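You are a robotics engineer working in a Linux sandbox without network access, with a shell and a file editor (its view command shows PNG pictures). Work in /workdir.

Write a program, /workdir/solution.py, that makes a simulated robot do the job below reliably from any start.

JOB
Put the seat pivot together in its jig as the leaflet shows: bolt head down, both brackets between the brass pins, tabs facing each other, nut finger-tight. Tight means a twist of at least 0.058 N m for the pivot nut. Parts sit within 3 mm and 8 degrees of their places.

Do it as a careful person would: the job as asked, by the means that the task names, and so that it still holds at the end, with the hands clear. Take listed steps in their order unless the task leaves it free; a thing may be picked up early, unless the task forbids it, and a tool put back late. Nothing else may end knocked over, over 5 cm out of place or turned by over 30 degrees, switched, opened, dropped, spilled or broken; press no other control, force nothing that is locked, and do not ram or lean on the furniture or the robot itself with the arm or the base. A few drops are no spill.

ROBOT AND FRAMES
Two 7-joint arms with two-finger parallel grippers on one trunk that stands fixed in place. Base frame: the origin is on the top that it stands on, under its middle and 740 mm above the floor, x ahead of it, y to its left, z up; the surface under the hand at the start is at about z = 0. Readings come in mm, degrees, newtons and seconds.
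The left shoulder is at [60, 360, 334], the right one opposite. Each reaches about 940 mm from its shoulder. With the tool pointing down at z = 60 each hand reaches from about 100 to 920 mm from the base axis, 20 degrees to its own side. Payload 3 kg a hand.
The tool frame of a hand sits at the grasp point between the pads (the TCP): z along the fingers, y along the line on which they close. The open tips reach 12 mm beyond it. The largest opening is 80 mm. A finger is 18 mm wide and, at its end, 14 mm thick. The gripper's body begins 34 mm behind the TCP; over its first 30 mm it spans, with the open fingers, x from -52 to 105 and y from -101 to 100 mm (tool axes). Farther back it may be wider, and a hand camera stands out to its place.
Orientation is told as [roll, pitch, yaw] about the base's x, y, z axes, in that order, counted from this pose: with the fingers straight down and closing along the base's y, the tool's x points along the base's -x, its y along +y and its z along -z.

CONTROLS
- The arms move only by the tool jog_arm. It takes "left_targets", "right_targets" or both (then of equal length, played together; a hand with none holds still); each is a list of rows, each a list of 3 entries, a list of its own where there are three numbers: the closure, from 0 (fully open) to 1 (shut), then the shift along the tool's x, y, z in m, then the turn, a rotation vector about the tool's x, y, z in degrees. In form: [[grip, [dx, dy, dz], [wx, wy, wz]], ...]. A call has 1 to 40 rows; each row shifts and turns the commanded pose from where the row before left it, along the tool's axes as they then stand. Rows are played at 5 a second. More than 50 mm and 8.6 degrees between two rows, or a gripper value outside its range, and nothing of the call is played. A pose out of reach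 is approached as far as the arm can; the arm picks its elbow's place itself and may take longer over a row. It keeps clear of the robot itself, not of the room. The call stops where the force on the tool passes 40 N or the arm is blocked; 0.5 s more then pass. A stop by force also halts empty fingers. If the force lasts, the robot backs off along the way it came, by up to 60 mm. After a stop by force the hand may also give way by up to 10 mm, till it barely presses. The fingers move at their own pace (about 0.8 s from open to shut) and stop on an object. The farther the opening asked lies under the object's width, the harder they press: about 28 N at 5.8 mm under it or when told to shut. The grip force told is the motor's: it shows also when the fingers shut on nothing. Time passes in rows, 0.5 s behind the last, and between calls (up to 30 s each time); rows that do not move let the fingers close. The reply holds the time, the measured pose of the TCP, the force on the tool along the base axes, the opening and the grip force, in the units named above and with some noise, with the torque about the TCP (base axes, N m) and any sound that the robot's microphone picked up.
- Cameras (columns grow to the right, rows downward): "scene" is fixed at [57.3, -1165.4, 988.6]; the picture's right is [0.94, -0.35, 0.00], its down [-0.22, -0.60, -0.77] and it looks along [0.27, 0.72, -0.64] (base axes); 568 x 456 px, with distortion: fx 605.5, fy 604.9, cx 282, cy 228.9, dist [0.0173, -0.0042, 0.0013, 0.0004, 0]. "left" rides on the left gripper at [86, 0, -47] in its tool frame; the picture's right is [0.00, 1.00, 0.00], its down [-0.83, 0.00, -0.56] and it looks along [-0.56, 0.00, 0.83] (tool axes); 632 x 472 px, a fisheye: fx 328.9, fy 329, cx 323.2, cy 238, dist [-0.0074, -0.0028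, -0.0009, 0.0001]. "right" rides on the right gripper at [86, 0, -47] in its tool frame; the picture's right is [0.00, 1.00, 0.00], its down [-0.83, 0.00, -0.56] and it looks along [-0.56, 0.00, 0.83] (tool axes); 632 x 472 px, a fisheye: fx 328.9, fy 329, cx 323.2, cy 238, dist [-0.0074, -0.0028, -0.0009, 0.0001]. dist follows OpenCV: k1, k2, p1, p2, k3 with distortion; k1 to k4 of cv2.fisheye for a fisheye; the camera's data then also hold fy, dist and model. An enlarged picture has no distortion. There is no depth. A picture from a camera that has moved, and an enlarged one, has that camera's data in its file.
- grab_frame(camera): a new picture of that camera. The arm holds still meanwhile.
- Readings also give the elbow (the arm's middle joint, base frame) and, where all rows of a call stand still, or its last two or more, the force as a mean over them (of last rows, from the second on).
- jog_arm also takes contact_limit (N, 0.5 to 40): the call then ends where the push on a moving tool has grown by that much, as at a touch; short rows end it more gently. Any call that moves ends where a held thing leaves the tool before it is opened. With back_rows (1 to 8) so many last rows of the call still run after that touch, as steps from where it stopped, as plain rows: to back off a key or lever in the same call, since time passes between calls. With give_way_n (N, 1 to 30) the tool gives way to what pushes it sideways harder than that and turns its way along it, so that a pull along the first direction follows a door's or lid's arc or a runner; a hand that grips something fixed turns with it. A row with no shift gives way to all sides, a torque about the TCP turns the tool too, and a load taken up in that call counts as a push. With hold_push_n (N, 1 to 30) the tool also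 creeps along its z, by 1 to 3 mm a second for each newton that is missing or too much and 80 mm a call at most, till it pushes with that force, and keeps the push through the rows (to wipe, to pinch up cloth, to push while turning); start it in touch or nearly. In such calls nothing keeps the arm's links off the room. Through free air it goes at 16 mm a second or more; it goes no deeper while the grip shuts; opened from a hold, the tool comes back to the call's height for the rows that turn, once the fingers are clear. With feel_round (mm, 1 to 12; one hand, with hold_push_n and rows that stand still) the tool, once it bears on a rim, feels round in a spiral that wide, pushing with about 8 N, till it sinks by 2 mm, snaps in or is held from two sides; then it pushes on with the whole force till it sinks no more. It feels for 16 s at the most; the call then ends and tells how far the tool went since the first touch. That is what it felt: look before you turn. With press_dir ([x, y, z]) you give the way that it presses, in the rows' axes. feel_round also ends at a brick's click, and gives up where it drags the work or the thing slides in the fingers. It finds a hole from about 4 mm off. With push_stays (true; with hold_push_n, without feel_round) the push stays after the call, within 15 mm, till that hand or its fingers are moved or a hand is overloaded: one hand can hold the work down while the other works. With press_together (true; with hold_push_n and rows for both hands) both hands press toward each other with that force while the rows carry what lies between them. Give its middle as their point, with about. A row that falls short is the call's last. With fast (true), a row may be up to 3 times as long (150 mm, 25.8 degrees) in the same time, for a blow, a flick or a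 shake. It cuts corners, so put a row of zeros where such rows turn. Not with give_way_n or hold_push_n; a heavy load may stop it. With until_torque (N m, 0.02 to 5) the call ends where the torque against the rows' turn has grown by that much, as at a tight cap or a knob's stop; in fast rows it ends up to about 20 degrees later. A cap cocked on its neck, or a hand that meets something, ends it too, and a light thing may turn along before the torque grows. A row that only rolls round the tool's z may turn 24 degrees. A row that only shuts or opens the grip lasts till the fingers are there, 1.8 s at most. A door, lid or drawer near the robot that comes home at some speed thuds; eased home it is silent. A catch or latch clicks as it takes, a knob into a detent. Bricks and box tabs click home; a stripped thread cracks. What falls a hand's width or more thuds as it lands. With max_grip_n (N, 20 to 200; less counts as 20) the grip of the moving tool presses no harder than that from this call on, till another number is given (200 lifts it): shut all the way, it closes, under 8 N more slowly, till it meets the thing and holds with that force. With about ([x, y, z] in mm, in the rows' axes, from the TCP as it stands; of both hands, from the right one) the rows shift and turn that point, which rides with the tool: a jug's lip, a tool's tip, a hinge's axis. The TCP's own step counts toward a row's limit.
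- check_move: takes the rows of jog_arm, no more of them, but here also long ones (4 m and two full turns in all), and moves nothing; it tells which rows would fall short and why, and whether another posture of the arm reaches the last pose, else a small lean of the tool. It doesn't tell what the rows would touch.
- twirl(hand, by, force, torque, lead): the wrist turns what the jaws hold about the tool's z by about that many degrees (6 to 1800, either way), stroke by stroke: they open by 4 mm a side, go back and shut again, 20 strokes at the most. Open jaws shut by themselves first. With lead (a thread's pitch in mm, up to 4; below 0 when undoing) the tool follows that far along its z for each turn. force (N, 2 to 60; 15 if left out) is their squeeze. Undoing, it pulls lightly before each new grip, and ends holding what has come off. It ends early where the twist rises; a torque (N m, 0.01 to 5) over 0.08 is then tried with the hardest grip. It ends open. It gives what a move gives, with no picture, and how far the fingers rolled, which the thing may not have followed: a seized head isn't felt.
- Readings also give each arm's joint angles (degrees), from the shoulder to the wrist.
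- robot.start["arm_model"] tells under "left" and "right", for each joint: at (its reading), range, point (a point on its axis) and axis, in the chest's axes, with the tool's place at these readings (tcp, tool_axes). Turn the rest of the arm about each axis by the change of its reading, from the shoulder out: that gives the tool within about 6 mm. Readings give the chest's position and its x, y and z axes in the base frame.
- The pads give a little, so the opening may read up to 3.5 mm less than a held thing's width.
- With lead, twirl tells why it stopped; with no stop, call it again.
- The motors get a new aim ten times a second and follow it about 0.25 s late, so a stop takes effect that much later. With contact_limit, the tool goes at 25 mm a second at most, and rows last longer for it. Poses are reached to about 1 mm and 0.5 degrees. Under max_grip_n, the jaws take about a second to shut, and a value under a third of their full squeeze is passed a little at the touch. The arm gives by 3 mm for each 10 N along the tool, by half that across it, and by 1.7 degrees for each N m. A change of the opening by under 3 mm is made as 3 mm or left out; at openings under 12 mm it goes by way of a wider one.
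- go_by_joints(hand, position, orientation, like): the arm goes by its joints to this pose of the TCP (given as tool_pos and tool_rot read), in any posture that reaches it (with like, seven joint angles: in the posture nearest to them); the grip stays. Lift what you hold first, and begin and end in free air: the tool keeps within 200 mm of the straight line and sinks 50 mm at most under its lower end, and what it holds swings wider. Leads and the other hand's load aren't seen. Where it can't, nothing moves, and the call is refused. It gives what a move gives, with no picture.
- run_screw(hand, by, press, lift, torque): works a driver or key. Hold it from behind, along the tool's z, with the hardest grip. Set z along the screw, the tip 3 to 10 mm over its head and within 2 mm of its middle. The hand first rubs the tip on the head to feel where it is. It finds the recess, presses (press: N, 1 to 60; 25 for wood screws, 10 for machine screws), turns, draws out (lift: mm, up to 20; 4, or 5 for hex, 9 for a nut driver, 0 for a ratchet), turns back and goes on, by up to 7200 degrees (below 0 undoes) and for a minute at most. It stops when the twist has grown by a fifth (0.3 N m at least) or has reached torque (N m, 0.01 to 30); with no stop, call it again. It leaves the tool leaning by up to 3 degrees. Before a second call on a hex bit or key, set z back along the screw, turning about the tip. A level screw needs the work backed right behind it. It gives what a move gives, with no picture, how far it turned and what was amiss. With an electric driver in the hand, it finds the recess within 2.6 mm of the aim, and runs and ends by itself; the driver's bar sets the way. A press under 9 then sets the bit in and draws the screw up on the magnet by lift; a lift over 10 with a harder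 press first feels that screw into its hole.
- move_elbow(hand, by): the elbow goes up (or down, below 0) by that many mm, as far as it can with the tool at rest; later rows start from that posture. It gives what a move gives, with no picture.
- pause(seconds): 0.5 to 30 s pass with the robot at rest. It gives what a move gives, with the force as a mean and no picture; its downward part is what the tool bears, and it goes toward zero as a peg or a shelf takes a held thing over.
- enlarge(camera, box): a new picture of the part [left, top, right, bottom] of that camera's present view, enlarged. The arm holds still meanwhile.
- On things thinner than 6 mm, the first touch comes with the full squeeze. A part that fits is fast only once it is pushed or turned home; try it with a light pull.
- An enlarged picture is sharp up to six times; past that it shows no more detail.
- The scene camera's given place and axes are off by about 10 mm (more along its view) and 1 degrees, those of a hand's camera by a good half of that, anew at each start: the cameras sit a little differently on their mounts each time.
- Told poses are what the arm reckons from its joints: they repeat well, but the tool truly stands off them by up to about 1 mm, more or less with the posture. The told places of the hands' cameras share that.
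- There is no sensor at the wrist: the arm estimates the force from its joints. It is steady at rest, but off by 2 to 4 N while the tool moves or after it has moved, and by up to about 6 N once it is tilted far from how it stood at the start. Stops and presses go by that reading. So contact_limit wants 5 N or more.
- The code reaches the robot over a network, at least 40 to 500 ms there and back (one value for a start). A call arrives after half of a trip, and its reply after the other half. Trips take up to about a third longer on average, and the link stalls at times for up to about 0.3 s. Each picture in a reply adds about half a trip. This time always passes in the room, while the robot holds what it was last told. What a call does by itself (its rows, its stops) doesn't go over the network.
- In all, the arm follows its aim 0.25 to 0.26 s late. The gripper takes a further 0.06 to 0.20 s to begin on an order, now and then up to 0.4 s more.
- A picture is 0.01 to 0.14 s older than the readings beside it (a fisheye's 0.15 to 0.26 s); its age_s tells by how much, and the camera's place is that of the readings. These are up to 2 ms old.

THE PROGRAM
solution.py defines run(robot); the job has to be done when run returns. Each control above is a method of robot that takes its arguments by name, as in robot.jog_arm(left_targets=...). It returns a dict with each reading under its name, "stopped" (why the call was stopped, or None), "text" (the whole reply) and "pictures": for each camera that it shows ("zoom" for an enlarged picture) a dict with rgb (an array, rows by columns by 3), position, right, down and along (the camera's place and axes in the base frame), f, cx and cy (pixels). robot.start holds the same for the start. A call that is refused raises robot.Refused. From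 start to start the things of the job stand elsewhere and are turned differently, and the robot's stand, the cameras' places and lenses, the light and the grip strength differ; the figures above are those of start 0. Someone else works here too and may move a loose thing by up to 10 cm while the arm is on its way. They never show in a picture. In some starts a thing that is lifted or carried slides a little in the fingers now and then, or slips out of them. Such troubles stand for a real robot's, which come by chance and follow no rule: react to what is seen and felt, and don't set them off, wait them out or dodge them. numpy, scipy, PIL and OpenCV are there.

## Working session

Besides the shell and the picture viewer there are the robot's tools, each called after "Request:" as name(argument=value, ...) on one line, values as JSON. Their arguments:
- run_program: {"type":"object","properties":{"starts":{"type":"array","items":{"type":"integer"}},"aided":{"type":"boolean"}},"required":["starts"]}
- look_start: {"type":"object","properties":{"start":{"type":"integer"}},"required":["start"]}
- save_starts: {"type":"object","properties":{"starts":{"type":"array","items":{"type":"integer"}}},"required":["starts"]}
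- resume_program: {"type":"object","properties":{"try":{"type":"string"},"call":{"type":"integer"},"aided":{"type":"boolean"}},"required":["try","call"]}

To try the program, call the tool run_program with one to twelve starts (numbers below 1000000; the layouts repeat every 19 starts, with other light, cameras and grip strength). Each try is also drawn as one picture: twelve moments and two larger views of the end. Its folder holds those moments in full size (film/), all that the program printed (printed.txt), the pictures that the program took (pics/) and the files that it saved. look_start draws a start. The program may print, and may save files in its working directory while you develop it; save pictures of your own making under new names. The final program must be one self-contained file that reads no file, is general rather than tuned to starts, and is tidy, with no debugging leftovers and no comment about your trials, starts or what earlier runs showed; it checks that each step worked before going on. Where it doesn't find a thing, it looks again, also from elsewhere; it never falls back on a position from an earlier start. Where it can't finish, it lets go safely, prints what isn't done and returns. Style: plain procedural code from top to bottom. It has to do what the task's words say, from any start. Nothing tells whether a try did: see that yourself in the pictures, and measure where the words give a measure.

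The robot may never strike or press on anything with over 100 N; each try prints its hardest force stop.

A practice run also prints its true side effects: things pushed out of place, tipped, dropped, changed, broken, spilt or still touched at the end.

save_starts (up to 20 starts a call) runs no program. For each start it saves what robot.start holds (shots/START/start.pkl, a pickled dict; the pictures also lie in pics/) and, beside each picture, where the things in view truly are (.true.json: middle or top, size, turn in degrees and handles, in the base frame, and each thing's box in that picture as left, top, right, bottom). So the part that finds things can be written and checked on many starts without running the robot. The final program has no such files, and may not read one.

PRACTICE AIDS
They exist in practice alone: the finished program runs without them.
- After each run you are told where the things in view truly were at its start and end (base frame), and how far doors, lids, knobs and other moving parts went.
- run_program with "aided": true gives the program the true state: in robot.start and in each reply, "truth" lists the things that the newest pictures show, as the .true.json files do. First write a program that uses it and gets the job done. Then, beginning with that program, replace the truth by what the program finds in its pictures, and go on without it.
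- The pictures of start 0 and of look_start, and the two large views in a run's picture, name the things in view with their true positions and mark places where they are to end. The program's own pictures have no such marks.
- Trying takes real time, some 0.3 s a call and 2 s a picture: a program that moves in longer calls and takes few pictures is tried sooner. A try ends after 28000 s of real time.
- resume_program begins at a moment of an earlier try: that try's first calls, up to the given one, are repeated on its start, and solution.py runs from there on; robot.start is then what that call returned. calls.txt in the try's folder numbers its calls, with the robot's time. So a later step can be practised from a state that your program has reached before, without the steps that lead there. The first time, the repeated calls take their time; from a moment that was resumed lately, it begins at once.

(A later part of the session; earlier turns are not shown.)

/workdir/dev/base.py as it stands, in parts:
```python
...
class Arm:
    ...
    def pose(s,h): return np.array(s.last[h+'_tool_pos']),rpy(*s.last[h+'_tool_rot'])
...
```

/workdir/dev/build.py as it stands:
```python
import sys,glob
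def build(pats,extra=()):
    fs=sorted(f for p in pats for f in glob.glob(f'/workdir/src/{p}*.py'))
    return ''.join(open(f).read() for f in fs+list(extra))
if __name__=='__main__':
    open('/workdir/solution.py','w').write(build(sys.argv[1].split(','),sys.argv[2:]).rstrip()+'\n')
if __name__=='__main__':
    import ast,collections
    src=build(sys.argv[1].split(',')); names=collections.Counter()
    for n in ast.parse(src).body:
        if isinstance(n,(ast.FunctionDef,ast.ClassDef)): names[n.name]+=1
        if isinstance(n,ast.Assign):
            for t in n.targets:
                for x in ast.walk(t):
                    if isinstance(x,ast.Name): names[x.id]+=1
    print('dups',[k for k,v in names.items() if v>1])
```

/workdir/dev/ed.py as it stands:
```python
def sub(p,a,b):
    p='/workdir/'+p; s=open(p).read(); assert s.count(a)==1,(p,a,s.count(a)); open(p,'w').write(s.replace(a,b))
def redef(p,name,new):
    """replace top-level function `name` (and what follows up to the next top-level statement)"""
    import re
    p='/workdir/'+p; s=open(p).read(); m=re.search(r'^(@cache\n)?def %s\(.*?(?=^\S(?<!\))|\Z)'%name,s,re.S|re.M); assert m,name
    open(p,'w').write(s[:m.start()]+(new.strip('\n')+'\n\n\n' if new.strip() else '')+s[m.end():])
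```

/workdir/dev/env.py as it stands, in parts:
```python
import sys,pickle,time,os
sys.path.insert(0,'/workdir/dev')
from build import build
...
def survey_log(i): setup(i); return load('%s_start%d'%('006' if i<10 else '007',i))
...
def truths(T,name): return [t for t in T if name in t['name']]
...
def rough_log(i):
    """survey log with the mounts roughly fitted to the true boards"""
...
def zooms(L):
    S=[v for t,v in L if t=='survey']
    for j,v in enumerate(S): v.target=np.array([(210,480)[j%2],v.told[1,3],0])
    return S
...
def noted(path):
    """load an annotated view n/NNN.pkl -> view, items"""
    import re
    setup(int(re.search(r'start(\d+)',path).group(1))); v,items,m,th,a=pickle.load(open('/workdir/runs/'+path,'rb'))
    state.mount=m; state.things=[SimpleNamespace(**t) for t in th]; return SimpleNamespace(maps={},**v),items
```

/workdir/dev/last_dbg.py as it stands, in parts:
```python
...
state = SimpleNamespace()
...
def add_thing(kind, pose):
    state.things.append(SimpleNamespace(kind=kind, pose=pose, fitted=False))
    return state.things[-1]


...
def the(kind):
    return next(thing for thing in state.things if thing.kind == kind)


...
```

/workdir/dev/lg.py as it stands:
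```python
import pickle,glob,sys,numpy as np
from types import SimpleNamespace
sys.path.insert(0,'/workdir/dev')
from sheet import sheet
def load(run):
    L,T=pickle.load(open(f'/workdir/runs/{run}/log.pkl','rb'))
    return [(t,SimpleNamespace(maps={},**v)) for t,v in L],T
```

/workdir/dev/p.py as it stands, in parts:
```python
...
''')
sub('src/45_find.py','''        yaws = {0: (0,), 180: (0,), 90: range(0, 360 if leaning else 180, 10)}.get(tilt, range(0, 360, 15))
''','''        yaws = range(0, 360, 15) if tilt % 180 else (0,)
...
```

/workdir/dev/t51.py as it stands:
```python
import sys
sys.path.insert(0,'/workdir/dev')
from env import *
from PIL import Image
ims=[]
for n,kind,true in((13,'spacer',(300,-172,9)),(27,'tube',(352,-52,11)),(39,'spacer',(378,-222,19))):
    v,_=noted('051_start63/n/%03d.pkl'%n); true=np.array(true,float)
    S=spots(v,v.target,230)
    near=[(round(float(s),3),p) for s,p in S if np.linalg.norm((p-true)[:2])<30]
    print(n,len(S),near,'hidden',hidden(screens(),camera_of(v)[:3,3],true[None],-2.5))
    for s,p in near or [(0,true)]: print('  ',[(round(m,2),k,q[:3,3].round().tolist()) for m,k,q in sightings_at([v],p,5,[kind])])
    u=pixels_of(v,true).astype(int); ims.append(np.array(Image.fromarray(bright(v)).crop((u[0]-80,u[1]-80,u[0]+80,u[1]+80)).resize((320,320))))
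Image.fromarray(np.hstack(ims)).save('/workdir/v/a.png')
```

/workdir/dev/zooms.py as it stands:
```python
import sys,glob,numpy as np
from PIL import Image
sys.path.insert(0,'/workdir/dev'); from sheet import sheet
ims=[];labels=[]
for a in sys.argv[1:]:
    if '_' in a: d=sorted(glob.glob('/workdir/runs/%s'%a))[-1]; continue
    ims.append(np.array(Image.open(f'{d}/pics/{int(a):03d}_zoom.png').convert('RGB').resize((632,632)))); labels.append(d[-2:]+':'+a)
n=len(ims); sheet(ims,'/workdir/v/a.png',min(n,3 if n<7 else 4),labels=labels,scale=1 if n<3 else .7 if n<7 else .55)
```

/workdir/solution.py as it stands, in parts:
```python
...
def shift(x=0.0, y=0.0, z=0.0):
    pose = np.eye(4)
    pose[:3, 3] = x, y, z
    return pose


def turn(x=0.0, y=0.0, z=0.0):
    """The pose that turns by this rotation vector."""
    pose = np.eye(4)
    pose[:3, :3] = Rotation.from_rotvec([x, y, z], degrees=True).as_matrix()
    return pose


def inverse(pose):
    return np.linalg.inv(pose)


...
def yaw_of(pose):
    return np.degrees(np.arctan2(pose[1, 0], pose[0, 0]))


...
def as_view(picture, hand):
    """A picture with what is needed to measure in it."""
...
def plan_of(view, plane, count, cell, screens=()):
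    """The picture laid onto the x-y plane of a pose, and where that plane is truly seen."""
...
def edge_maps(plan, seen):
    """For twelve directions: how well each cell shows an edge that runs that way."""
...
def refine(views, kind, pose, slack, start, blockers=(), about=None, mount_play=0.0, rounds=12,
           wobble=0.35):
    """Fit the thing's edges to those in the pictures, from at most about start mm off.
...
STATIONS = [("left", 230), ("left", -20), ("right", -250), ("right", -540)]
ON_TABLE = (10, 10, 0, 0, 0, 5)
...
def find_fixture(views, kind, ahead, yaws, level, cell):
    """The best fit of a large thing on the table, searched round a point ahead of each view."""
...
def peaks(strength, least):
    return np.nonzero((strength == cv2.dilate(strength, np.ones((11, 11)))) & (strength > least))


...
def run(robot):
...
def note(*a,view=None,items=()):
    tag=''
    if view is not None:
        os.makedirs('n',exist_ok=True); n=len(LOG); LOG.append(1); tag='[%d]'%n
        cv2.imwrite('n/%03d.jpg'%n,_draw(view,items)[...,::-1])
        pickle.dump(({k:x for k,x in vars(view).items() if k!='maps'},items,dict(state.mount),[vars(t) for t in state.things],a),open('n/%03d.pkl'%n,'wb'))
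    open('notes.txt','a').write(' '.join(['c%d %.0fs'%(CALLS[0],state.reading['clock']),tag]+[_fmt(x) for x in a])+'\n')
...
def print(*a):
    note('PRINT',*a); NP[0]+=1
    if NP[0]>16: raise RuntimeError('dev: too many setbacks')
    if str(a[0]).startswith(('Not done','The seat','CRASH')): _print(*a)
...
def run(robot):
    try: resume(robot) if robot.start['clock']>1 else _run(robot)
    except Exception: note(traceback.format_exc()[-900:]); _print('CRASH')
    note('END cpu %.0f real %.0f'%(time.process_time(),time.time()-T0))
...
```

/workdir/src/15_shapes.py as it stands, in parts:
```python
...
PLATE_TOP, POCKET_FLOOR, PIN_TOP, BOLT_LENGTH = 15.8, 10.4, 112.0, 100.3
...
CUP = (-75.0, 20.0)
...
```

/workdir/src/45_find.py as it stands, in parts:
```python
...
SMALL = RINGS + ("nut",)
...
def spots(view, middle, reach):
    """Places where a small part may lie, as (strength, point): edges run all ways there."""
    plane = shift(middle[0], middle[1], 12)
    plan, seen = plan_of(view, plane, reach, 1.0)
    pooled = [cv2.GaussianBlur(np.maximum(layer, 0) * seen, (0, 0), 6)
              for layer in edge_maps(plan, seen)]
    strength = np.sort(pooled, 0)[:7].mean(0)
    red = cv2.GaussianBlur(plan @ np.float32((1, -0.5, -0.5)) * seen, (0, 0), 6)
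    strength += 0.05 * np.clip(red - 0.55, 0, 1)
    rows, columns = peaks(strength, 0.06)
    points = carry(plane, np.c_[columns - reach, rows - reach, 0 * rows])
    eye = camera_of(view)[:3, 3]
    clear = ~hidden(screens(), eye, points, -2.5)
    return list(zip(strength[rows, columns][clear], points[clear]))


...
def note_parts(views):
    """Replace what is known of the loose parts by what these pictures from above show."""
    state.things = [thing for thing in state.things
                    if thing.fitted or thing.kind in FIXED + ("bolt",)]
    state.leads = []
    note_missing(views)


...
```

View /workdir/v/a.png

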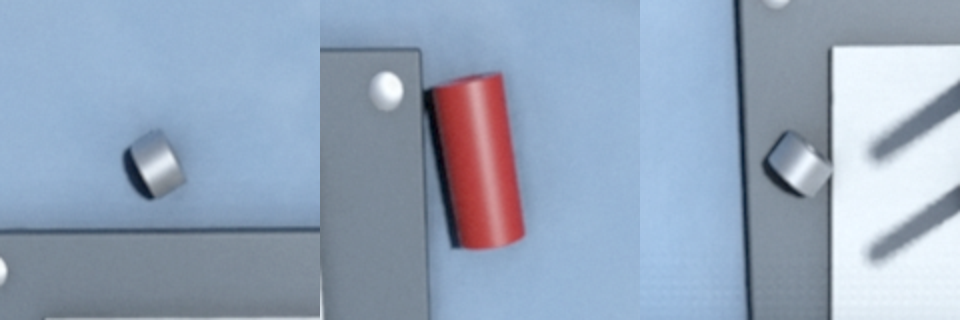

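```bash
cd /workdir && grep -A5 "^def tone_of" solution.py && cat > dev/t52.py <<'EOF'
import sys
sys.path.insert(0,'/workdir/dev')
from env import *
def maps(v):
    plane=shift(*v.target[:2],12); plan,seen=plan_of(v,plane,230,1.0)
    pooled=[cv2.GaussianBlur(np.maximum(l,0)*seen,(0,0),6) for l in edge_maps(plan,seen)]
    return plane,np.sort(pooled,0)[:7].mean(0),cv2.GaussianBlur(plan@np.float32((1,-.5,-.5))*seen,(0,0),6),seen
def at(v,p):
    plane,s,red,seen=maps(v); c,r=(p[:2]-plane[:2,3]+230).astype(int)
    if not(20<c<440 and 20<r<440 and seen[r,c]): return None
    w=(slice(r-20,r+20),slice(c-20,c+20)); rows,cols=peaks(red,0.6); far=np.hypot(rows-r,cols-c)>40
    return 'edge %.3f red %.2f | other red peaks'%(s[w].max(),red[w].max()),np.sort(red[rows,cols][far])[::-1][:4].round(2).tolist(),int(far.sum())
v,_=noted('051_start63/n/027.pkl'); print(at(v,np.array([352,-52,11.])))
for i in (2,6,0,5,9,13,16):
    L,T=rough_log(i); t=truths(T,'tube')[0]
    R=[at(v,np.array(t['centre'],float)) for v in zooms(L)]
    print(i,int(t['centre'][2]),[ (r[0][:19],np.round(r[1][:2],2).tolist(),r[2]) for r in R if r][:2])
EOF
python3 dev/t52.py
```

```text
def tone_of(view, blur):
    """The picture's log colours, in which an edge is as strong in shade as in the sun."""
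    if blur not in view.maps:
        view.maps[blur] = cv2.GaussianBlur(np.log(view.rgb.astype(np.float32) + 15), (0, 0), blur)
    return view.maps[blur]

('edge 0.081 red 0.82 | other red peaks', [], 0)
2 11 [('edge 0.063 red 1.09', [], 0), ('edge 0.074 red 1.13', [], 0)]
6 11 [('edge 0.080 red 1.15', [], 0), ('edge 0.081 red 1.15', [0.62], 1)]
0 24 [('edge 0.122 red 0.54', [], 0), ('edge 0.140 red 0.62', [], 0)]
5 24 [('edge 0.130 red 0.90', [], 0), ('edge 0.131 red 0.89', [], 0)]
9 34 [('edge 0.144 red 0.66', [], 0), ('edge 0.141 red 0.46', [], 0)]
13 24 [('edge 0.139 red 0.47', [], 0)]
16 24 [('edge 0.115 red 0.55', [], 0)]
```

```bash
cd /workdir/dev && python3 - <<'EOF'
from ed import *
p='src/45_find.py'
sub(p,"    rows, columns = peaks(strength, 0.06)\n","    rows, columns = np.hstack([peaks(strength, 0.06), peaks(red, 0.65)])\n")
sub(p,'''    """Places where a small part may lie, as (strength, point): edges run all ways there."""''','''    """Places where a small part may lie, as (strength, point): edges run all ways there, or
    they are as red as the tube."""''')
EOF
cd .. && python3 dev/t51.py | sed -n 3,7p | cut -c1-200; python3 - <<'EOF'
import sys; sys.path.insert(0,'/workdir/dev')
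from env import *
import env; env.note=lambda *a,**k:None
for i in (2,6,5):
    L,T=rough_log(i); t0=time.process_time(); add_thing("bolt", the("board").pose @ shift(*CUP, 8 + BOLT_LENGTH)); note_parts(zooms(L))
    print(i,round(time.process_time()-t0),[(t.kind[:3],t.pose[:2,3].round().astype(int).tolist()) for t in state.things if t.kind in SMALL],truths(T,'tube')[0]['centre'])
EOF
```

```text
27 11 [(0.014, array([359. , -53.6,  12. ]))] hidden [False]
   [(np.float64(1.07), 'tube', [352.0, -53.0, 10.0])]
39 6 [(0.102, array([ 380.1, -229.3,   12. ])), (0.104, array([ 383.1, -221.3,   12. ]))] hidden [False]
   [(np.float64(0.61), 'spacer', [376.0, -226.0, 19.0]), (np.float64(0.58), 'spacer', [379.0, -223.0, 16.0])]
   [(np.float64(0.63), 'spacer', [376.0, -226.0, 19.0]), (np.float64(0.55), 'spacer', [379.0, -225.0, 15.0])]
2 64 [('tub', [432, -190]), ('spa', [392, 38]), ('spa', [310, 97]), ('was', [224, 115]), ('was', [199, 164]), ('nut', [410, -27])] [432.0, -191.0, 11.0]
6 73 [('tub', [484, -139]), ('spa', [501, 147]), ('was', [232, 42]), ('was', [247, 95]), ('nut', [258, -44]), ('spa', [192, -95])] [484.0, -139.0, 11.0]
5 68 [('tub', [462, -108]), ('spa', [285, -189]), ('spa', [460, -19]), ('was', [221, 105]), ('nut', [313, 33]), ('was', [193, 157])] [462.0, -109.0, 24.0]
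```

```bash
cd /workdir && mv exp.py dev/exp_edge.py && python3 dev/final.py && cp solution.py dev/final_v5.py && grep -c "note(" solution.py
```

```text
2576 lines; 0 over 100; max 100 False
0
```

Request:
run_program(starts=[98,99,100,101,102,103,104,105,106,107,108,109])

```text
start 98: the program ran to its end; ended at 956 s after 460 calls; force stops 0; side effects: none; picture: runs/052_start98/film.png
truly, at the start (base frame, mm): pivot bolt middle [335.0, 134.0, 58.0], turned -87.0 degrees; lower hinge bracket middle [318.0, -360.0, 36.0], turned -105.0 degrees; leather pivot washer middle [289.0, 132.0, 18.0], turned -87.0 degrees; pivot spacer middle [313.0, -254.0, 6.0], turned 118.0 degrees; pivot tube middle [509.0, 130.0, 24.0], turned 135.0 degrees; pivot spacer middle [469.0, 135.0, 6.0], turned 179.0 degrees; leather pivot washer middle [292.0, 77.0, 18.0], turned -87.0 degrees; upper hinge bracket middle [284.0, -486.0, 31.0], turned -105.0 degrees; pivot nut middle [441.0, 12.0, 5.0], turned -9.0 degrees; leaflet middle [591.0, -240.0, 133.0], turned -95.0 degrees; hardware board middle [319.0, 58.0, 15.0], turned -87.0 degrees
truly, at the end (base frame, mm): pivot bolt middle [370.0, -130.0, 61.0], turned -151.0 degrees; lower hinge bracket middle [408.0, -162.0, 32.0], turned -89.0 degrees; leather pivot washer middle [370.0, -130.0, 97.0], turned -149.0 degrees; pivot spacer middle [370.0, -130.0, 30.0], turned 135.0 degrees; pivot tube middle [370.0, -130.0, 60.0], turned 55.0 degrees; pivot spacer middle [370.0, -130.0, 89.0], turned 117.0 degrees; leather pivot washer middle [370.0, -130.0, 23.0], turned -24.0 degrees; upper hinge bracket middle [408.0, -163.0, 88.0], turned -90.0 degrees; pivot nut middle [370.0, -130.0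, 108.0], turned -47.0 degrees
Setback with the nut: the nut is no longer where it was
The seat pivot is assembled and its nut is tight.

start 99: the program ran to its end; ended at 995 s after 541 calls; force stops 0; side effects: none; picture: runs/052_start99/film.png
truly, at the start (base frame, mm): pivot bolt middle [390.0, 195.0, 58.0], turned -90.0 degrees; lower hinge bracket middle [440.0, -341.0, 36.0], turned -71.0 degrees; leather pivot washer middle [344.0, 195.0, 18.0], turned -90.0 degrees; pivot spacer middle [432.0, 292.0, 6.0], turned -171.0 degrees; pivot tube middle [208.0, 12.0, 24.0], turned -71.0 degrees; pivot spacer middle [220.0, -149.0, 6.0], turned 80.0 degrees; leather pivot washer middle [344.0, 140.0, 18.0], turned -90.0 degrees; upper hinge bracket middle [513.0, -537.0, 8.0], turned -1.0 degrees; pivot nut middle [280.0, -49.0, 5.0], turned 56.0 degrees; leaflet middle [658.0, -198.0, 133.0], turned -89.0 degrees; hardware board middle [370.0, 120.0, 15.0], turned -90.0 degrees
truly, at the end (base frame, mm): pivot bolt middle [370.0, -130.0, 61.0], turned -152.0 degrees; lower hinge bracket middle [408.0, -162.0, 32.0], turned -89.0 degrees; leather pivot washer middle [370.0, -130.0, 97.0], turned -151.0 degrees; pivot spacer middle [370.0, -130.0, 89.0], turned 132.0 degrees; pivot tube middle [370.0, -130.0, 60.0], turned -12.0 degrees; pivot spacer middle [370.0, -130.0, 30.0], turned 142.0 degrees; leather pivot washer middle [370.0, -130.0, 23.0], turned -160.0 degrees; upper hinge bracket middle [408.0, -163.0, 88.0], turned -90.0 degrees; pivot nut middle [370.0, -130.0, 108.0], turned -49.0 degrees
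Setback with the bolt: the bolt cannot be made out between the fingers
Moving the bolt to a better place
Setback with the spacer: the fingers do not hold the spacer
Setback with the nut: the right hand did not get there: stopped in row 7 (right hand): the held thing left the tool; the commanded pose is now the measured one
The seat pivot is assembled and its nut is tight.

start 100: the program ran to its end; ended at 924 s after 440 calls; force stops 0; side effects: none; picture: runs/052_start100/film.png
truly, at the start (base frame, mm): pivot bolt middle [236.0, 174.0, 58.0], turned -62.0 degrees; lower hinge bracket middle [370.0, -349.0, 36.0], turned -102.0 degrees; leather pivot washer middle [196.0, 153.0, 18.0], turned -62.0 degrees; pivot spacer middle [285.0, -189.0, 6.0], turned -171.0 degrees; pivot tube middle [462.0, -109.0, 24.0], turned 0.0 degrees; pivot spacer middle [460.0, -20.0, 6.0], turned 132.0 degrees; leather pivot washer middle [221.0, 104.0, 18.0], turned -62.0 degrees; upper hinge bracket middle [314.0, -536.0, 8.0], turned -50.0 degrees; pivot nut middle [313.0, 33.0, 13.0], turned -140.0 degrees; leaflet middle [621.0, -56.0, 133.0], turned -81.0 degrees; hardware board middle [253.0, 99.0, 15.0], turned -62.0 degrees; bracket rest middle [345.0, -415.0, 21.0], turned -102.0 degrees
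truly, at the end (base frame, mm): pivot bolt middle [370.0, -130.0, 61.0], turned 28.0 degrees; lower hinge bracket middle [408.0, -162.0, 32.0], turned -89.0 degrees; leather pivot washer middle [370.0, -130.0, 97.0], turned -138.0 degrees; pivot spacer middle [370.0, -130.0, 89.0], turned 174.0 degrees; pivot tube middle [370.0, -130.0, 60.0], turned 88.0 degrees; pivot spacer middle [370.0, -130.0, 30.0], turned 45.0 degrees; leather pivot washer middle [370.0, -130.0, 23.0], turned -147.0 degrees; upper hinge bracket middle [407.0, -163.0, 88.0], turned -91.0 degrees; pivot nut middle [370.0, -130.0, 108.0], turned 135.0 degrees
The seat pivot is assembled and its nut is tight.

start 101: the program ran to its end; ended at 1146 s after 547 calls; force stops 0; side effects: none; picture: runs/052_start101/film.png
truly, at the start (base frame, mm): pivot bolt middle [291.0, 82.0, 58.0], turned -106.0 degrees; lower hinge bracket middle [389.0, -347.0, 36.0], turned -107.0 degrees; leather pivot washer middle [247.0, 94.0, 18.0], turned -106.0 degrees; pivot spacer middle [191.0, -95.0, 9.0], turned -17.0 degrees; pivot tube middle [484.0, -139.0, 11.0], turned 91.0 degrees; pivot spacer middle [501.0, 147.0, 6.0], turned -3.0 degrees; leather pivot washer middle [231.0, 42.0, 18.0], turned -106.0 degrees; upper hinge bracket middle [360.0, -476.0, 7.0], turned 60.0 degrees; pivot nut middle [258.0, -44.0, 13.0], turned -106.0 degrees; leaflet middle [604.0, -200.0, 133.0], turned -93.0 degrees; bracket rest middle [359.0, -410.0, 21.0], turned -107.0 degrees; hardware board middle [250.0, 15.0, 15.0], turned -106.0 degrees
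truly, at the end (base frame, mm): pivot bolt middle [370.0, -130.0, 61.0], turned 147.0 degrees; lower hinge bracket middle [408.0, -163.0, 32.0], turned -90.0 degrees; leather pivot washer middle [370.0, -130.0, 97.0], turned -46.0 degrees; pivot tube middle [370.0, -130.0, 60.0], turned -88.0 degrees; pivot spacer middle [370.0, -130.0, 30.0], turned 48.0 degrees; leather pivot washer middle [370.0, -130.0, 23.0], turned -30.0 degrees; upper hinge bracket middle [407.0, -164.0, 88.0], turned -92.0 degrees; pivot nut middle [370.0, -130.0, 108.0], turned -110.0 degrees
Moving the tube to a better place
Setback with the tube: the tube is no longer where it was
The seat pivot is assembled and its nut is tight.

start 102: the program ran to its end; ended at 939 s after 479 calls; force stops 4, the hardest at 226 N; side effects: none; picture: runs/052_start102/film.png
truly, at the start (base frame, mm): pivot bolt middle [284.0, 224.0, 58.0], turned -81.0 degrees; lower hinge bracket middle [351.0, -316.0, 36.0], turned -97.0 degrees; leather pivot washer middle [239.0, 217.0, 18.0], turned -81.0 degrees; pivot spacer middle [426.0, 165.0, 6.0], turned -161.0 degrees; pivot tube middle [427.0, 74.0, 24.0], turned -155.0 degrees; pivot spacer middle [545.0, 157.0, 6.0], turned 107.0 degrees; leather pivot washer middle [248.0, 163.0, 18.0], turned -81.0 degrees; upper hinge bracket middle [343.0, -449.0, 11.0], turned 27.0 degrees; pivot nut middle [320.0, 53.0, 13.0], turned 39.0 degrees; leaflet middle [661.0, -92.0, 133.0], turned -88.0 degrees
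truly, at the end (base frame, mm): pivot bolt middle [370.0, -130.0, 61.0], turned -150.0 degrees; lower hinge bracket middle [408.0, -163.0, 32.0], turned -90.0 degrees; leather pivot washer middle [370.0, -130.0, 23.0], turned -4.0 degrees; pivot spacer middle [370.0, -130.0, 30.0], turned -70.0 degrees; pivot tube middle [370.0, -130.0, 60.0], turned 130.0 degrees; pivot spacer middle [545.0, 157.0, 6.0], turned 107.0 degrees; leather pivot washer middle [248.0, 163.0, 18.0], turned -81.0 degrees; upper hinge bracket middle [343.0, -449.0, 11.0], turned 27.0 degrees; pivot nut middle [320.0, 53.0, 13.0], turned 39.0 degrees
Setback with the spacer: there is no way to grasp the spacer
Moving the spacer to a better place
Setback with the spacer: the right arm was stopped: stopped (right hand): the force on the tool passed its limit at 57 N (the readings are from after the stop); the commanded pose is now the measured one
Moving the spacer to a better place
Setback with the spacer: the right arm was stopped: stopped (right hand): the force on the tool passed its limit at 226 N (the readings are from after the stop); the commanded pose is now the measured one
Moving the spacer to a better place
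Setback with the spacer: the right arm was stopped: stopped (right hand): the force on the tool passed its limit at 40 N (the readings are from after the stop); the commanded pose is now the measured one
Setback with the spacer: there is no way to grasp the spacer
Setback with the spacer: there is no way to grasp the spacer
Looking for the spacer again
Not done (the left arm runs into something). Still to be fitted: spacer, washer, upper bracket, nut.

start 103: the program ran to its end; ended at 879 s after 478 calls; force stops 0; side effects: none; picture: runs/052_start103/film.png
truly, at the start (base frame, mm): pivot bolt middle [327.0, 118.0, 58.0], turned -60.0 degrees; lower hinge bracket middle [333.0, -400.0, 36.0], turned -94.0 degrees; leather pivot washer middle [287.0, 95.0, 18.0], turned -60.0 degrees; pivot spacer middle [241.0, -172.0, 6.0], turned 10.0 degrees; pivot tube middle [388.0, -142.0, 34.0], turned 124.0 degrees; pivot spacer middle [475.0, -119.0, 6.0], turned -55.0 degrees; leather pivot washer middle [314.0, 47.0, 18.0], turned -60.0 degrees; upper hinge bracket middle [352.0, -608.0, 6.0], turned 152.0 degrees; pivot nut middle [395.0, 7.0, 13.0], turned -60.0 degrees; leaflet middle [618.0, -166.0, 133.0], turned -96.0 degrees; hardware board middle [347.0, 43.0, 15.0], turned -60.0 degrees
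truly, at the end (base frame, mm): pivot bolt middle [370.0, -180.0, 61.0], turned -152.0 degrees; lower hinge bracket middle [408.0, -212.0, 32.0], turned -89.0 degrees; leather pivot washer middle [370.0, -180.0, 23.0], turned -164.0 degrees; pivot tube middle [370.0, -180.0, 60.0], turned 159.0 degrees; pivot spacer middle [370.0, -180.0, 89.0], turned -56.0 degrees; leather pivot washer middle [370.0, -180.0, 97.0], turned -16.0 degrees; upper hinge bracket middle [407.0, -213.0, 88.0], turned -91.0 degrees; pivot nut middle [370.0, -180.0, 108.0], turned -96.0 degrees
Trying another view: the left arm may not go there
The seat pivot is assembled and its nut is tight.

start 104: the program ran to its end; ended at 1149 s after 495 calls; force stops 0; side effects: none; picture: runs/052_start104/film.png
truly, at the start (base frame, mm): pivot bolt middle [267.0, 292.0, 58.0], turned -69.0 degrees; lower hinge bracket middle [276.0, -300.0, 36.0], turned -110.0 degrees; leather pivot washer middle [225.0, 275.0, 18.0], turned -69.0 degrees; pivot spacer middle [447.0, -45.0, 6.0], turned -77.0 degrees; pivot tube middle [283.0, -64.0, 34.0], turned -60.0 degrees; pivot spacer middle [449.0, 75.0, 6.0], turned -135.0 degrees; leather pivot washer middle [245.0, 224.0, 18.0], turned -69.0 degrees; upper hinge bracket middle [216.0, -498.0, 7.0], turned 112.0 degrees; pivot nut middle [367.0, 27.0, 5.0], turned -98.0 degrees; leaflet middle [586.0, -138.0, 133.0], turned -93.0 degrees; hardware board middle [276.0, 215.0, 15.0], turned -69.0 degrees
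truly, at the end (base frame, mm): pivot bolt middle [320.0, -80.0, 61.0], turned -152.0 degrees; lower hinge bracket middle [357.0, -113.0, 32.0], turned -91.0 degrees; leather pivot washer middle [320.0, -80.0, 23.0], turned -7.0 degrees; pivot spacer middle [320.0, -80.0, 89.0], turned -22.0 degrees; pivot tube middle [320.0, -80.0, 60.0], turned -155.0 degrees; pivot spacer middle [320.0, -80.0, 30.0], turned -76.0 degrees; leather pivot washer middle [320.0, -80.0, 97.0], turned -149.0 degrees; upper hinge bracket middle [357.0, -114.0, 88.0], turned -91.0 degrees; pivot nut middle [320.0, -80.0, 108.0], turned 75.0 degrees
The seat pivot is assembled and its nut is tight.

start 105: the program ran to its end; ended at 894 s after 469 calls; force stops 0; side effects: none; picture: runs/052_start105/film.png
truly, at the start (base frame, mm): pivot bolt middle [374.0, 240.0, 58.0], turned -94.0 degrees; lower hinge bracket middle [303.0, -348.0, 36.0], turned -100.0 degrees; leather pivot washer middle [328.0, 243.0, 18.0], turned -94.0 degrees; pivot spacer middle [228.0, 104.0, 6.0], turned 14.0 degrees; pivot tube middle [126.0, 158.0, 24.0], turned 177.0 degrees; pivot spacer middle [470.0, 112.0, 6.0], turned -23.0 degrees; leather pivot washer middle [325.0, 188.0, 18.0], turned -94.0 degrees; pivot nut middle [387.0, 78.0, 13.0], turned -59.0 degrees; leaflet middle [595.0, -233.0, 133.0], turned -90.0 degrees; hardware board middle [349.0, 167.0, 15.0], turned -94.0 degrees
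truly, at the end (base frame, mm): pivot bolt middle [370.0, -130.0, 61.0], turned -153.0 degrees; lower hinge bracket middle [408.0, -162.0, 32.0], turned -89.0 degrees; leather pivot washer middle [370.0, -130.0, 23.0], turned -154.0 degrees; pivot spacer middle [370.0, -130.0, 30.0], turned 86.0 degrees; pivot tube middle [370.0, -130.0, 60.0], turned 135.0 degrees; pivot spacer middle [370.0, -130.0, 89.0], turned -7.0 degrees; leather pivot washer middle [370.0, -130.0, 97.0], turned -20.0 degrees; upper hinge bracket middle [407.0, -163.0, 88.0], turned -91.0 degrees; pivot nut middle [370.0, -130.0, 108.0], turned -103.0 degrees
Setback with the tube: the right arm was stopped: stopped (right hand): the held thing left the tool; the commanded pose is now the measured one
The seat pivot is assembled and its nut is tight.

start 106: the program ran to its end; ended at 893 s after 476 calls; force stops 0; side effects: none; picture: runs/052_start106/film.png
truly, at the start (base frame, mm): pivot bolt middle [406.0, 190.0, 58.0], turned -89.0 degrees; lower hinge bracket middle [429.0, -387.0, 36.0], turned -72.0 degrees; leather pivot washer middle [360.0, 190.0, 18.0], turned -89.0 degrees; pivot spacer middle [393.0, 292.0, 6.0], turned 129.0 degrees; pivot tube middle [188.0, 164.0, 24.0], turned 40.0 degrees; pivot spacer middle [334.0, -148.0, 16.0], turned 147.0 degrees; leather pivot washer middle [361.0, 135.0, 18.0], turned -89.0 degrees; upper hinge bracket middle [489.0, -514.0, 26.0], turned -103.0 degrees; pivot nut middle [273.0, -58.0, 5.0], turned -156.0 degrees; leaflet middle [626.0, -78.0, 133.0], turned -100.0 degrees; hardware board middle [387.0, 115.0, 15.0], turned -89.0 degrees
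truly, at the end (base frame, mm): pivot bolt middle [370.0, -130.0, 61.0], turned -152.0 degrees; lower hinge bracket middle [408.0, -162.0, 32.0], turned -89.0 degrees; leather pivot washer middle [370.0, -130.0, 23.0], turned -164.0 degrees; pivot spacer middle [370.0, -130.0, 30.0], turned -176.0 degrees; pivot tube middle [370.0, -130.0, 60.0], turned -38.0 degrees; pivot spacer middle [370.0, -130.0, 89.0], turned -96.0 degrees; leather pivot washer middle [370.0, -130.0, 97.0], turned -32.0 degrees; upper hinge bracket middle [407.0, -164.0, 88.0], turned -91.0 degrees; pivot nut middle [370.0, -130.0, 108.0], turned 131.0 degrees
Moving the spacer to a better place
The seat pivot is assembled and its nut is tight.

start 107: the program ran to its end; ended at 902 s after 494 calls; force stops 0; side effects: none; picture: runs/052_start107/film.png
truly, at the start (base frame, mm): pivot bolt middle [318.0, 222.0, 58.0], turned -59.0 degrees; lower hinge bracket middle [233.0, -251.0, 36.0], turned -68.0 degrees; leather pivot washer middle [278.0, 198.0, 18.0], turned -59.0 degrees; pivot spacer middle [419.0, -271.0, 6.0], turned 57.0 degrees; pivot tube middle [212.0, -147.0, 24.0], turned 133.0 degrees; pivot spacer middle [286.0, -145.0, 6.0], turned -38.0 degrees; leather pivot washer middle [307.0, 151.0, 18.0], turned -59.0 degrees; upper hinge bracket middle [283.0, -371.0, 31.0], turned -68.0 degrees; pivot nut middle [279.0, -65.0, 5.0], turned 146.0 degrees; leaflet middle [611.0, -97.0, 133.0], turned -81.0 degrees
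truly, at the end (base frame, mm): pivot bolt middle [370.0, -130.0, 61.0], turned 30.0 degrees; lower hinge bracket middle [408.0, -162.0, 32.0], turned -89.0 degrees; leather pivot washer middle [370.0, -130.0, 23.0], turned -27.0 degrees; pivot spacer middle [370.0, -130.0, 30.0], turned -62.0 degrees; pivot tube middle [370.0, -130.0, 60.0], turned 59.0 degrees; pivot spacer middle [370.0, -130.0, 89.0], turned 15.0 degrees; leather pivot washer middle [370.0, -130.0, 97.0], turned -14.0 degrees; upper hinge bracket middle [408.0, -163.0, 88.0], turned -90.0 degrees; pivot nut middle [370.0, -130.0, 108.0], turned 82.0 degrees
Setback with the spacer: the spacer is no longer where it was
Trying another view: the left hand did not get there: None
Trying another view: the left arm may not go there
Trying another view: the left arm may not go there
The seat pivot is assembled and its nut is tight.

start 108: the program ran to its end; ended at 976 s after 377 calls; force stops 0; side effects: none; picture: runs/052_start108/film.png
truly, at the start (base frame, mm): pivot bolt middle [370.0, 229.0, 58.0], turned -94.0 degrees; lower hinge bracket middle [309.0, -346.0, 36.0], turned -64.0 degrees; leather pivot washer middle [324.0, 232.0, 18.0], turned -94.0 degrees; pivot spacer middle [307.0, -186.0, 6.0], turned -61.0 degrees; pivot tube middle [198.0, 19.0, 24.0], turned -60.0 degrees; pivot spacer middle [435.0, 66.0, 6.0], turned 148.0 degrees; leather pivot washer middle [320.0, 177.0, 18.0], turned -94.0 degrees; upper hinge bracket middle [393.0, -510.0, 7.0], turned 34.0 degrees; pivot nut middle [285.0, -35.0, 5.0], turned 11.0 degrees; leaflet middle [570.0, -182.0, 133.0], turned -87.0 degrees; hardware board middle [345.0, 156.0, 15.0], turned -94.0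 degrees
truly, at the end (base frame, mm): pivot bolt middle [370.0, -130.0, 61.0], turned -150.0 degrees; lower hinge bracket middle [622.0, 219.0, 16.0], turned -143.0 degrees; leather pivot washer middle [324.0, 232.0, 18.0], turned -94.0 degrees; pivot spacer middle [307.0, -186.0, 6.0], turned -61.0 degrees; pivot tube middle [198.0, 19.0, 24.0], turned -60.0 degrees; pivot spacer middle [435.0, 66.0, 6.0], turned 148.0 degrees; leather pivot washer middle [320.0, 177.0, 18.0], turned -94.0 degrees; upper hinge bracket middle [393.0, -510.0, 7.0], turned 34.0 degrees; pivot nut middle [285.0, -35.0, 5.0], turned 11.0 degrees
Setback with the lower bracket: the lower bracket cannot be put in place as it is held
Setback with the lower bracket: the lower bracket is no longer where it was
Setback with the lower bracket: there is no way to grasp the lower bracket
Setback with the lower bracket: there is no way to grasp the lower bracket
Looking for the lower bracket again
Setback with the lower bracket: there is no way to grasp the lower bracket
Setback with the lower bracket: there is no way to grasp the lower bracket
Looking for the lower bracket again
Setback with the lower bracket: there is no way to grasp the lower bracket
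Not done (gave up on the lower bracket). Still to be fitted: lower bracket, washer, spacer, tube, spacer, washer, upper bracket, nut.

start 109: the program ran to its end; ended at 868 s after 457 calls; force stops 0; side effects: none; picture: runs/052_start109/film.png
truly, at the start (base frame, mm): pivot bolt middle [340.0, 145.0, 58.0], turned -90.0 degrees; lower hinge bracket middle [402.0, -374.0, 36.0], turned -90.0 degrees; leather pivot washer middle [294.0, 145.0, 18.0], turned -90.0 degrees; pivot spacer middle [209.0, -17.0, 6.0], turned 94.0 degrees; pivot tube middle [370.0, -90.0, 24.0], turned 171.0 degrees; pivot spacer middle [437.0, -69.0, 6.0], turned 105.0 degrees; leather pivot washer middle [294.0, 90.0, 18.0], turned -90.0 degrees; upper hinge bracket middle [434.0, -548.0, 4.0], turned -47.0 degrees; pivot nut middle [344.0, 15.0, 13.0], turned -90.0 degrees; leaflet middle [595.0, -174.0, 133.0], turned -92.0 degrees; hardware board middle [320.0, 70.0, 15.0], turned -90.0 degrees
truly, at the end (base frame, mm): pivot bolt middle [320.0, -180.0, 61.0], turned -152.0 degrees; lower hinge bracket middle [358.0, -212.0, 32.0], turned -89.0 degrees; leather pivot washer middle [320.0, -180.0, 97.0], turned -152.0 degrees; pivot spacer middle [320.0, -180.0, 30.0], turned 43.0 degrees; pivot tube middle [320.0, -180.0, 60.0], turned 106.0 degrees; pivot spacer middle [320.0, -180.0, 89.0], turned 108.0 degrees; leather pivot washer middle [320.0, -180.0, 23.0], turned -29.0 degrees; upper hinge bracket middle [357.0, -214.0, 88.0], turned -91.0 degrees; pivot nut middle [320.0, -180.0, 108.0], turned -157.0 degrees
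The seat pivot is assembled and its nut is tight.
```

```bash
cd /workdir; ls runs/052_start102/pics | grep zoom.png | cut -d_ -f1 | sort -n | awk '$1>330 || $1<20' | tr '\n' ' '; echo; ls runs/052_start102/film; awk '$2>600' runs/052_start102/calls.txt | awk '{printf "%s:%d:%s ", $1,$2,substr($4,1,1)}' | cut -c1-1500
```

```text
010 011 012 016 017 018 331 345 349 352 355 358 362 365 368 371 379 382 388 391 399 402 406 410 413 416 419 422 425 430 433 436 439 445 452 455 466 470 471 474 475 485 486 489 490 496 499 502 512 515 519 
00_0s.png
01_26s.png
02_72s.png
03_96s.png
04_168s.png
05_209s.png
06_296s.png
07_368s.png
08_509s.png
09_639s.png
10_855s.png
11_939s.png
330:603:j 331:604:g 332:605:g 333:608:j 334:609:g 335:610:j 336:610:e 337:614:g 338:614:j 339:614:e 340:623:j 341:625:g 342:626:g 343:628:g 344:628:j 345:628:e 346:632:g 347:632:j 348:632:e 349:639:j 350:641:g 351:643:g 352:645:j 353:647:g 354:648:j 355:648:e 356:651:g 357:652:j 358:652:e 359:665:j 360:667:g 361:668:j 362:668:e 363:673:g 364:674:j 365:674:e 366:680:g 367:681:j 368:681:e 369:684:g 370:685:j 371:685:e 372:690:g 373:690:j 374:690:e 375:696:g 376:697:j 377:697:e 378:701:g 379:702:j 380:702:e 381:714:j 382:716:g 383:717:j 384:717:e 385:721:g 386:721:j 387:721:e 388:724:g 389:725:j 390:725:e 391:727:g 392:728:j 393:728:e 394:735:g 395:737:g 396:740:g 397:743:g 398:744:j 399:744:e 400:748:g 401:751:g 402:755:g 403:758:g 404:759:j 405:759:e 406:762:g 407:762:j 408:763:e 409:770:g 410:773:g 411:776:g 412:779:g 413:780:g 414:781:g 415:785:g 416:789:g 417:790:g 418:790:j 419:790:e 420:795:g 421:796:j 422:796:e 423:796:e 424:798:g 425:798:j 426:798:e 427:798:e 428:800:g 429:802:g 430:805:g 431:808:g 432:811:g 433:812:g 434:816:g 435:819:g 436:820:j 437:820:e 438:820:e 439:822:g 440:824:j 441:824:e 442:824:e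 443:855:g 444:857:g 445:859:g 446:860:j 447:860:e 448:862:g 449:863:j 450:863:e 451:870:g 452:871:j 453:871:e 454:876:g 455:879:g 456:881:g 457:883:g 458:886:g 459:888:g 460:891:g 461:892:g 462:893:j 463:893:e 464:898:g 465:899:j 466:899:e 467:909:g 468:910:j 469:910:e 470:916:j 471:919:g 472:920:g 473:923:g 474:926:j 475:929:g 476:931:g 477:934:g 478:937:g 479:938:g 
```

View /workdir/runs/052_start102/film.png

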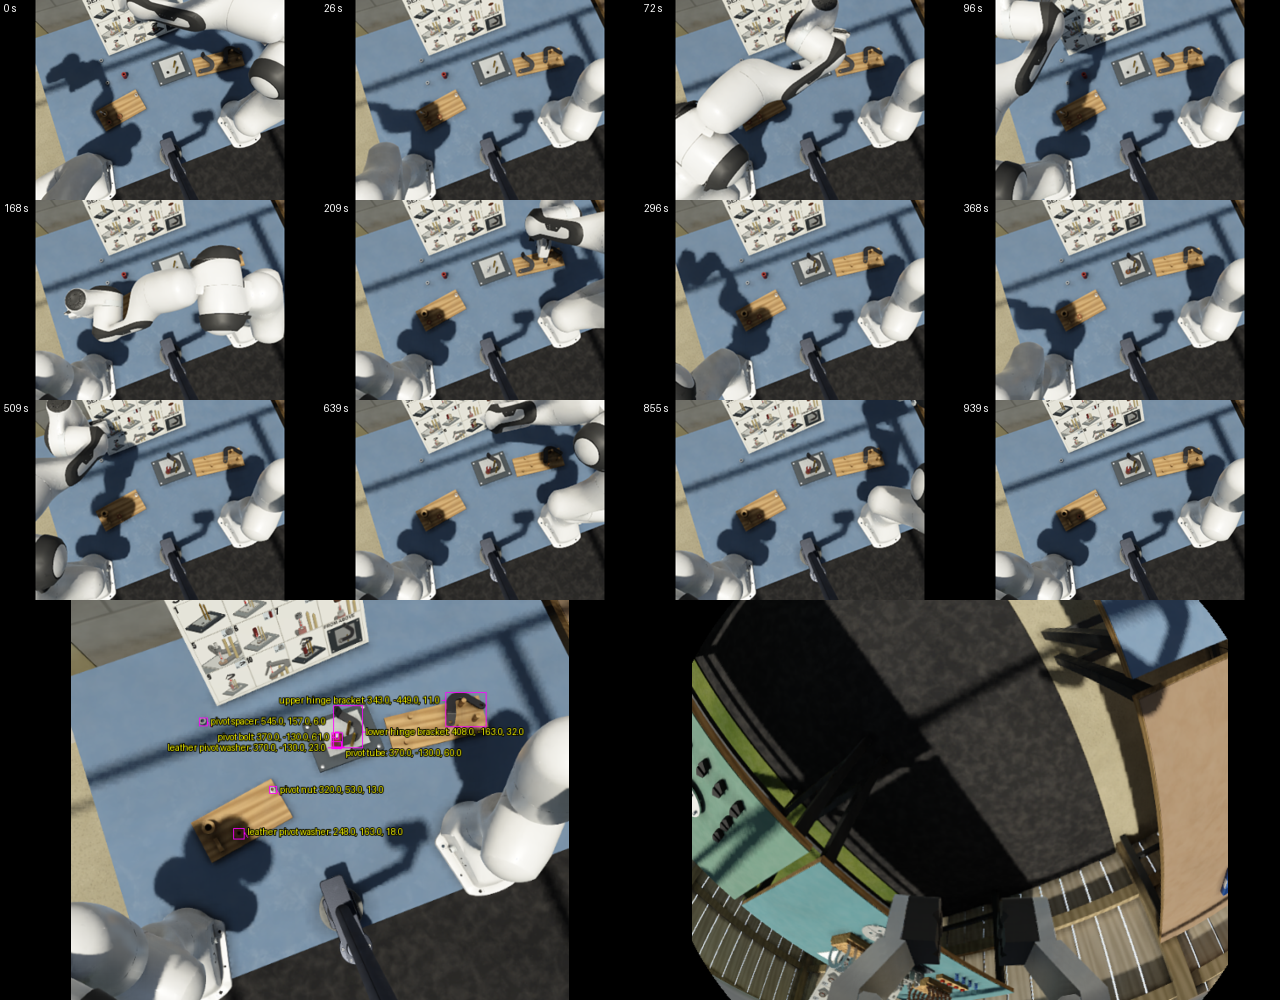

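```bash
cd /workdir && python3 dev/zooms.py 052_start102 10 17 345 349 355 362 365 368 && python3 -c "
from PIL import Image
im=Image.open('v/a.png'); im.resize((im.width*3//4,im.height*3//4)).save('v/a.png')" && python3 - <<'EOF'
import json,numpy as np
for n in (345,349,352,355,358,362,365,368,371,379,382,388,391):
    p=json.load(open('/workdir/runs/052_start102/pics/%03d_zoom.json'%n)); o=np.array(p['position']); a=np.array(p['along'])
    print(n,(o+a*(6-o[2])/a[2]).round().astype(int)[:2].tolist(),int(o[2]),end='; ')
EOF
```

```text
345 [633, -3] 192; 349 [630, -21] 250; 352 [615, -40] 348; 355 [653, -179] 192; 358 [648, -194] 249; 362 [607, -203] 193; 365 [621, -211] 194; 368 [616, -192] 192; 371 [628, -200] 193; 379 [597, -200] 192; 382 [609, -210] 194; 388 [623, -201] 192; 391 [784, -113] 192; 
```

View /workdir/v/a.png

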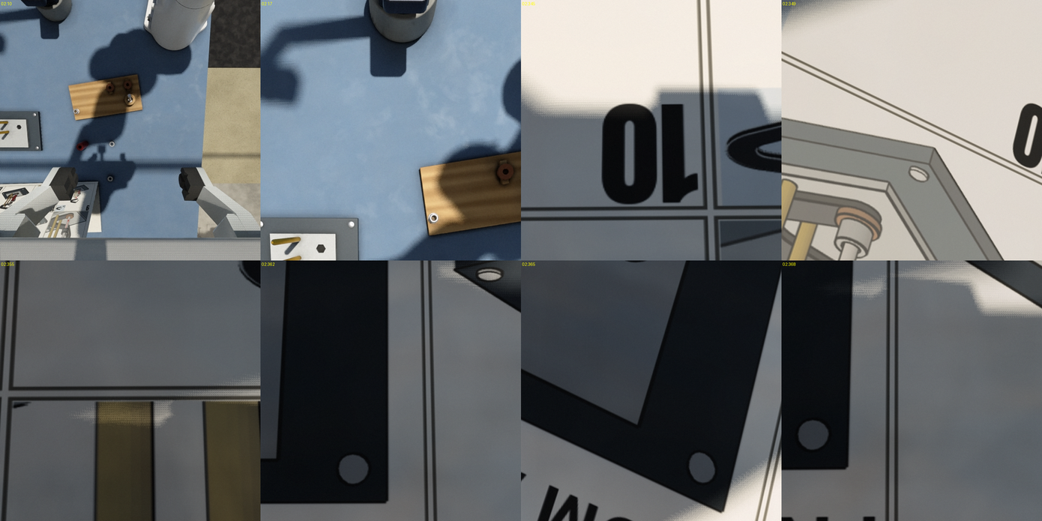

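```bash
cd /workdir && grep -n -B1 -A7 'EDGES\["leaflet"\] =' src/*.py | cut -d- -f3-; grep -A3 'SOLIDS\["leaflet"\] =' solution.py; grep -n "^LEAF\|^SHEET\|^PANEL" solution.py; cat > dev/lf.py <<'EOF'
import sys,json,glob,os
sys.path.insert(0,'/workdir/dev')
from env import *
import env; env.note=lambda *a,**k:None
from PIL import Image
from multiprocessing import Pool
def pic(run,n,hand):
    d='/workdir/runs/%s/pics/%03d_zoom'%(run,n)
    p=json.load(open(d+'.json')); p['rgb']=np.array(Image.open(d+'.png').convert('RGB'))
    v=as_view(p,hand); v.tool=v.told@inverse(state.camera_in_tool[hand]); v.opening=80.; return v
def views(run):
    i=int(run.split('start')[1]); T=survey_log(i%19)[1]
    N=sorted(int(os.path.basename(f).split('_')[0]) for f in glob.glob('/workdir/runs/%s/pics/*_zoom.png'%run))[:12]
    V=[pic(run,n,'left' if k<6 else 'right') for k,n in enumerate(N)]
    closer=[v for k,v in enumerate(V) if k%3]
    for j,v in enumerate(closer): v.target=np.array([(210,480)[j%2],STATIONS[j//2][1],0.])
    return V[::3],closer,T
RUNS=sorted(os.path.basename(d) for p in('044','045','046','052') for d in glob.glob('/workdir/runs/%s_*'%p))
def one(run):
    wide,closer,T=views(run); state.things=[]; t0=time.process_time()
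    if 'find_leaflet' in globals(): s,pose=find_leaflet(wide,closer)
    else:
        pose=find_fixture(wide[1:3],"leaflet",270,range(-120,-60,2),0,4)[1]
        s,pose=max([refine(wide[1:],"leaflet",pose@shift(x),ON_TABLE,8,rounds=7,wobble=3) for x in range(-180,181,20)],key=lambda f:f[0])
    t=truths(T,'leaflet')[0]; rel=inverse(shift(*t['centre'][:2])@turn(z=t['yaw']))@pose
    return '%s %.2f (%d,%d,%d)'%(run.split('start')[1],s,*rel[:2,3].round(),round(yaw_of(rel)))
if __name__=='__main__':
    with Pool(2) as P: print('; '.join(P.map(one,[r for r in RUNS if len(sys.argv)<2 or r.split('start')[1] in sys.argv[1:]],1)))
EOF
time OMP_NUM_THREADS=1 OPENBLAS_NUM_THREADS=1 python3 dev/lf.py
```

```text
210, 0), (210, 0), (210, 200)], 0, 6))
SOLIDS["leaflet"] = [block((-211, 0, -60), (211, 298, 0), pose=SHEET),
                     block((-211, -97, 0), (211, 0, 6)),
                     block((-211, -50, 0), (211, 100, 86)), block((-211, 0, 0), (211, 100, 173))]


SOLIDS["leaflet"] = [block((-211, 0, -60), (211, 298, 0), pose=SHEET),
                     block((-211, -97, 0), (211, 0, 6)),
                     block((-211, -50, 0), (211, 100, 86)), block((-211, 0, 0), (211, 100, 173))]

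281:SHEET = shift(y=-96.6, z=5.6) @ turn(x=60)
72 0.76 (4,-7,0); 77 0.52 (20,8,0); 73 0.74 (1,4,0); 74 0.68 (-6,-7,0); 75 0.85 (3,-3,0); 76 0.66 (9,8,0); 78 0.74 (3,5,0); 79 0.84 (-2,9,-1); 80 0.78 (0,1,1); 81 0.74 (-4,7,0); 82 0.57 (1,4,-1); 83 0.82 (-1,4,0); 84 0.66 (-2,2,1); 85 0.71 (2,0,1); 86 0.84 (-7,-6,0); 87 0.77 (0,10,0); 88 0.64 (-9,-10,0); 89 0.62 (3,6,0); 90 0.77 (1,1,0); 91 0.75 (-1,7,0); 92 0.78 (-3,1,-1); 93 0.56 (-17,2,1); 94 0.86 (3,-5,0); 95 0.73 (2,-1,0); 96 0.80 (-3,4,1); 97 0.76 (3,4,0); 100 0.78 (-4,-1,0); 101 0.76 (-4,5,0); 102 0.59 (5,-7,0); 103 0.72 (4,-8,0); 104 0.79 (5,10,0); 105 0.60 (-4,-1,1); 106 0.63 (-3,8,0); 107 0.64 (-10,1,0); 108 0.84 (0,-4,0); 109 0.85 (-4,6,0); 98 0.82 (-4,3,0); 99 0.81 (-1,3,0)
real	0m34.179s
user	1m2.905s
sys	0m1.251s
```

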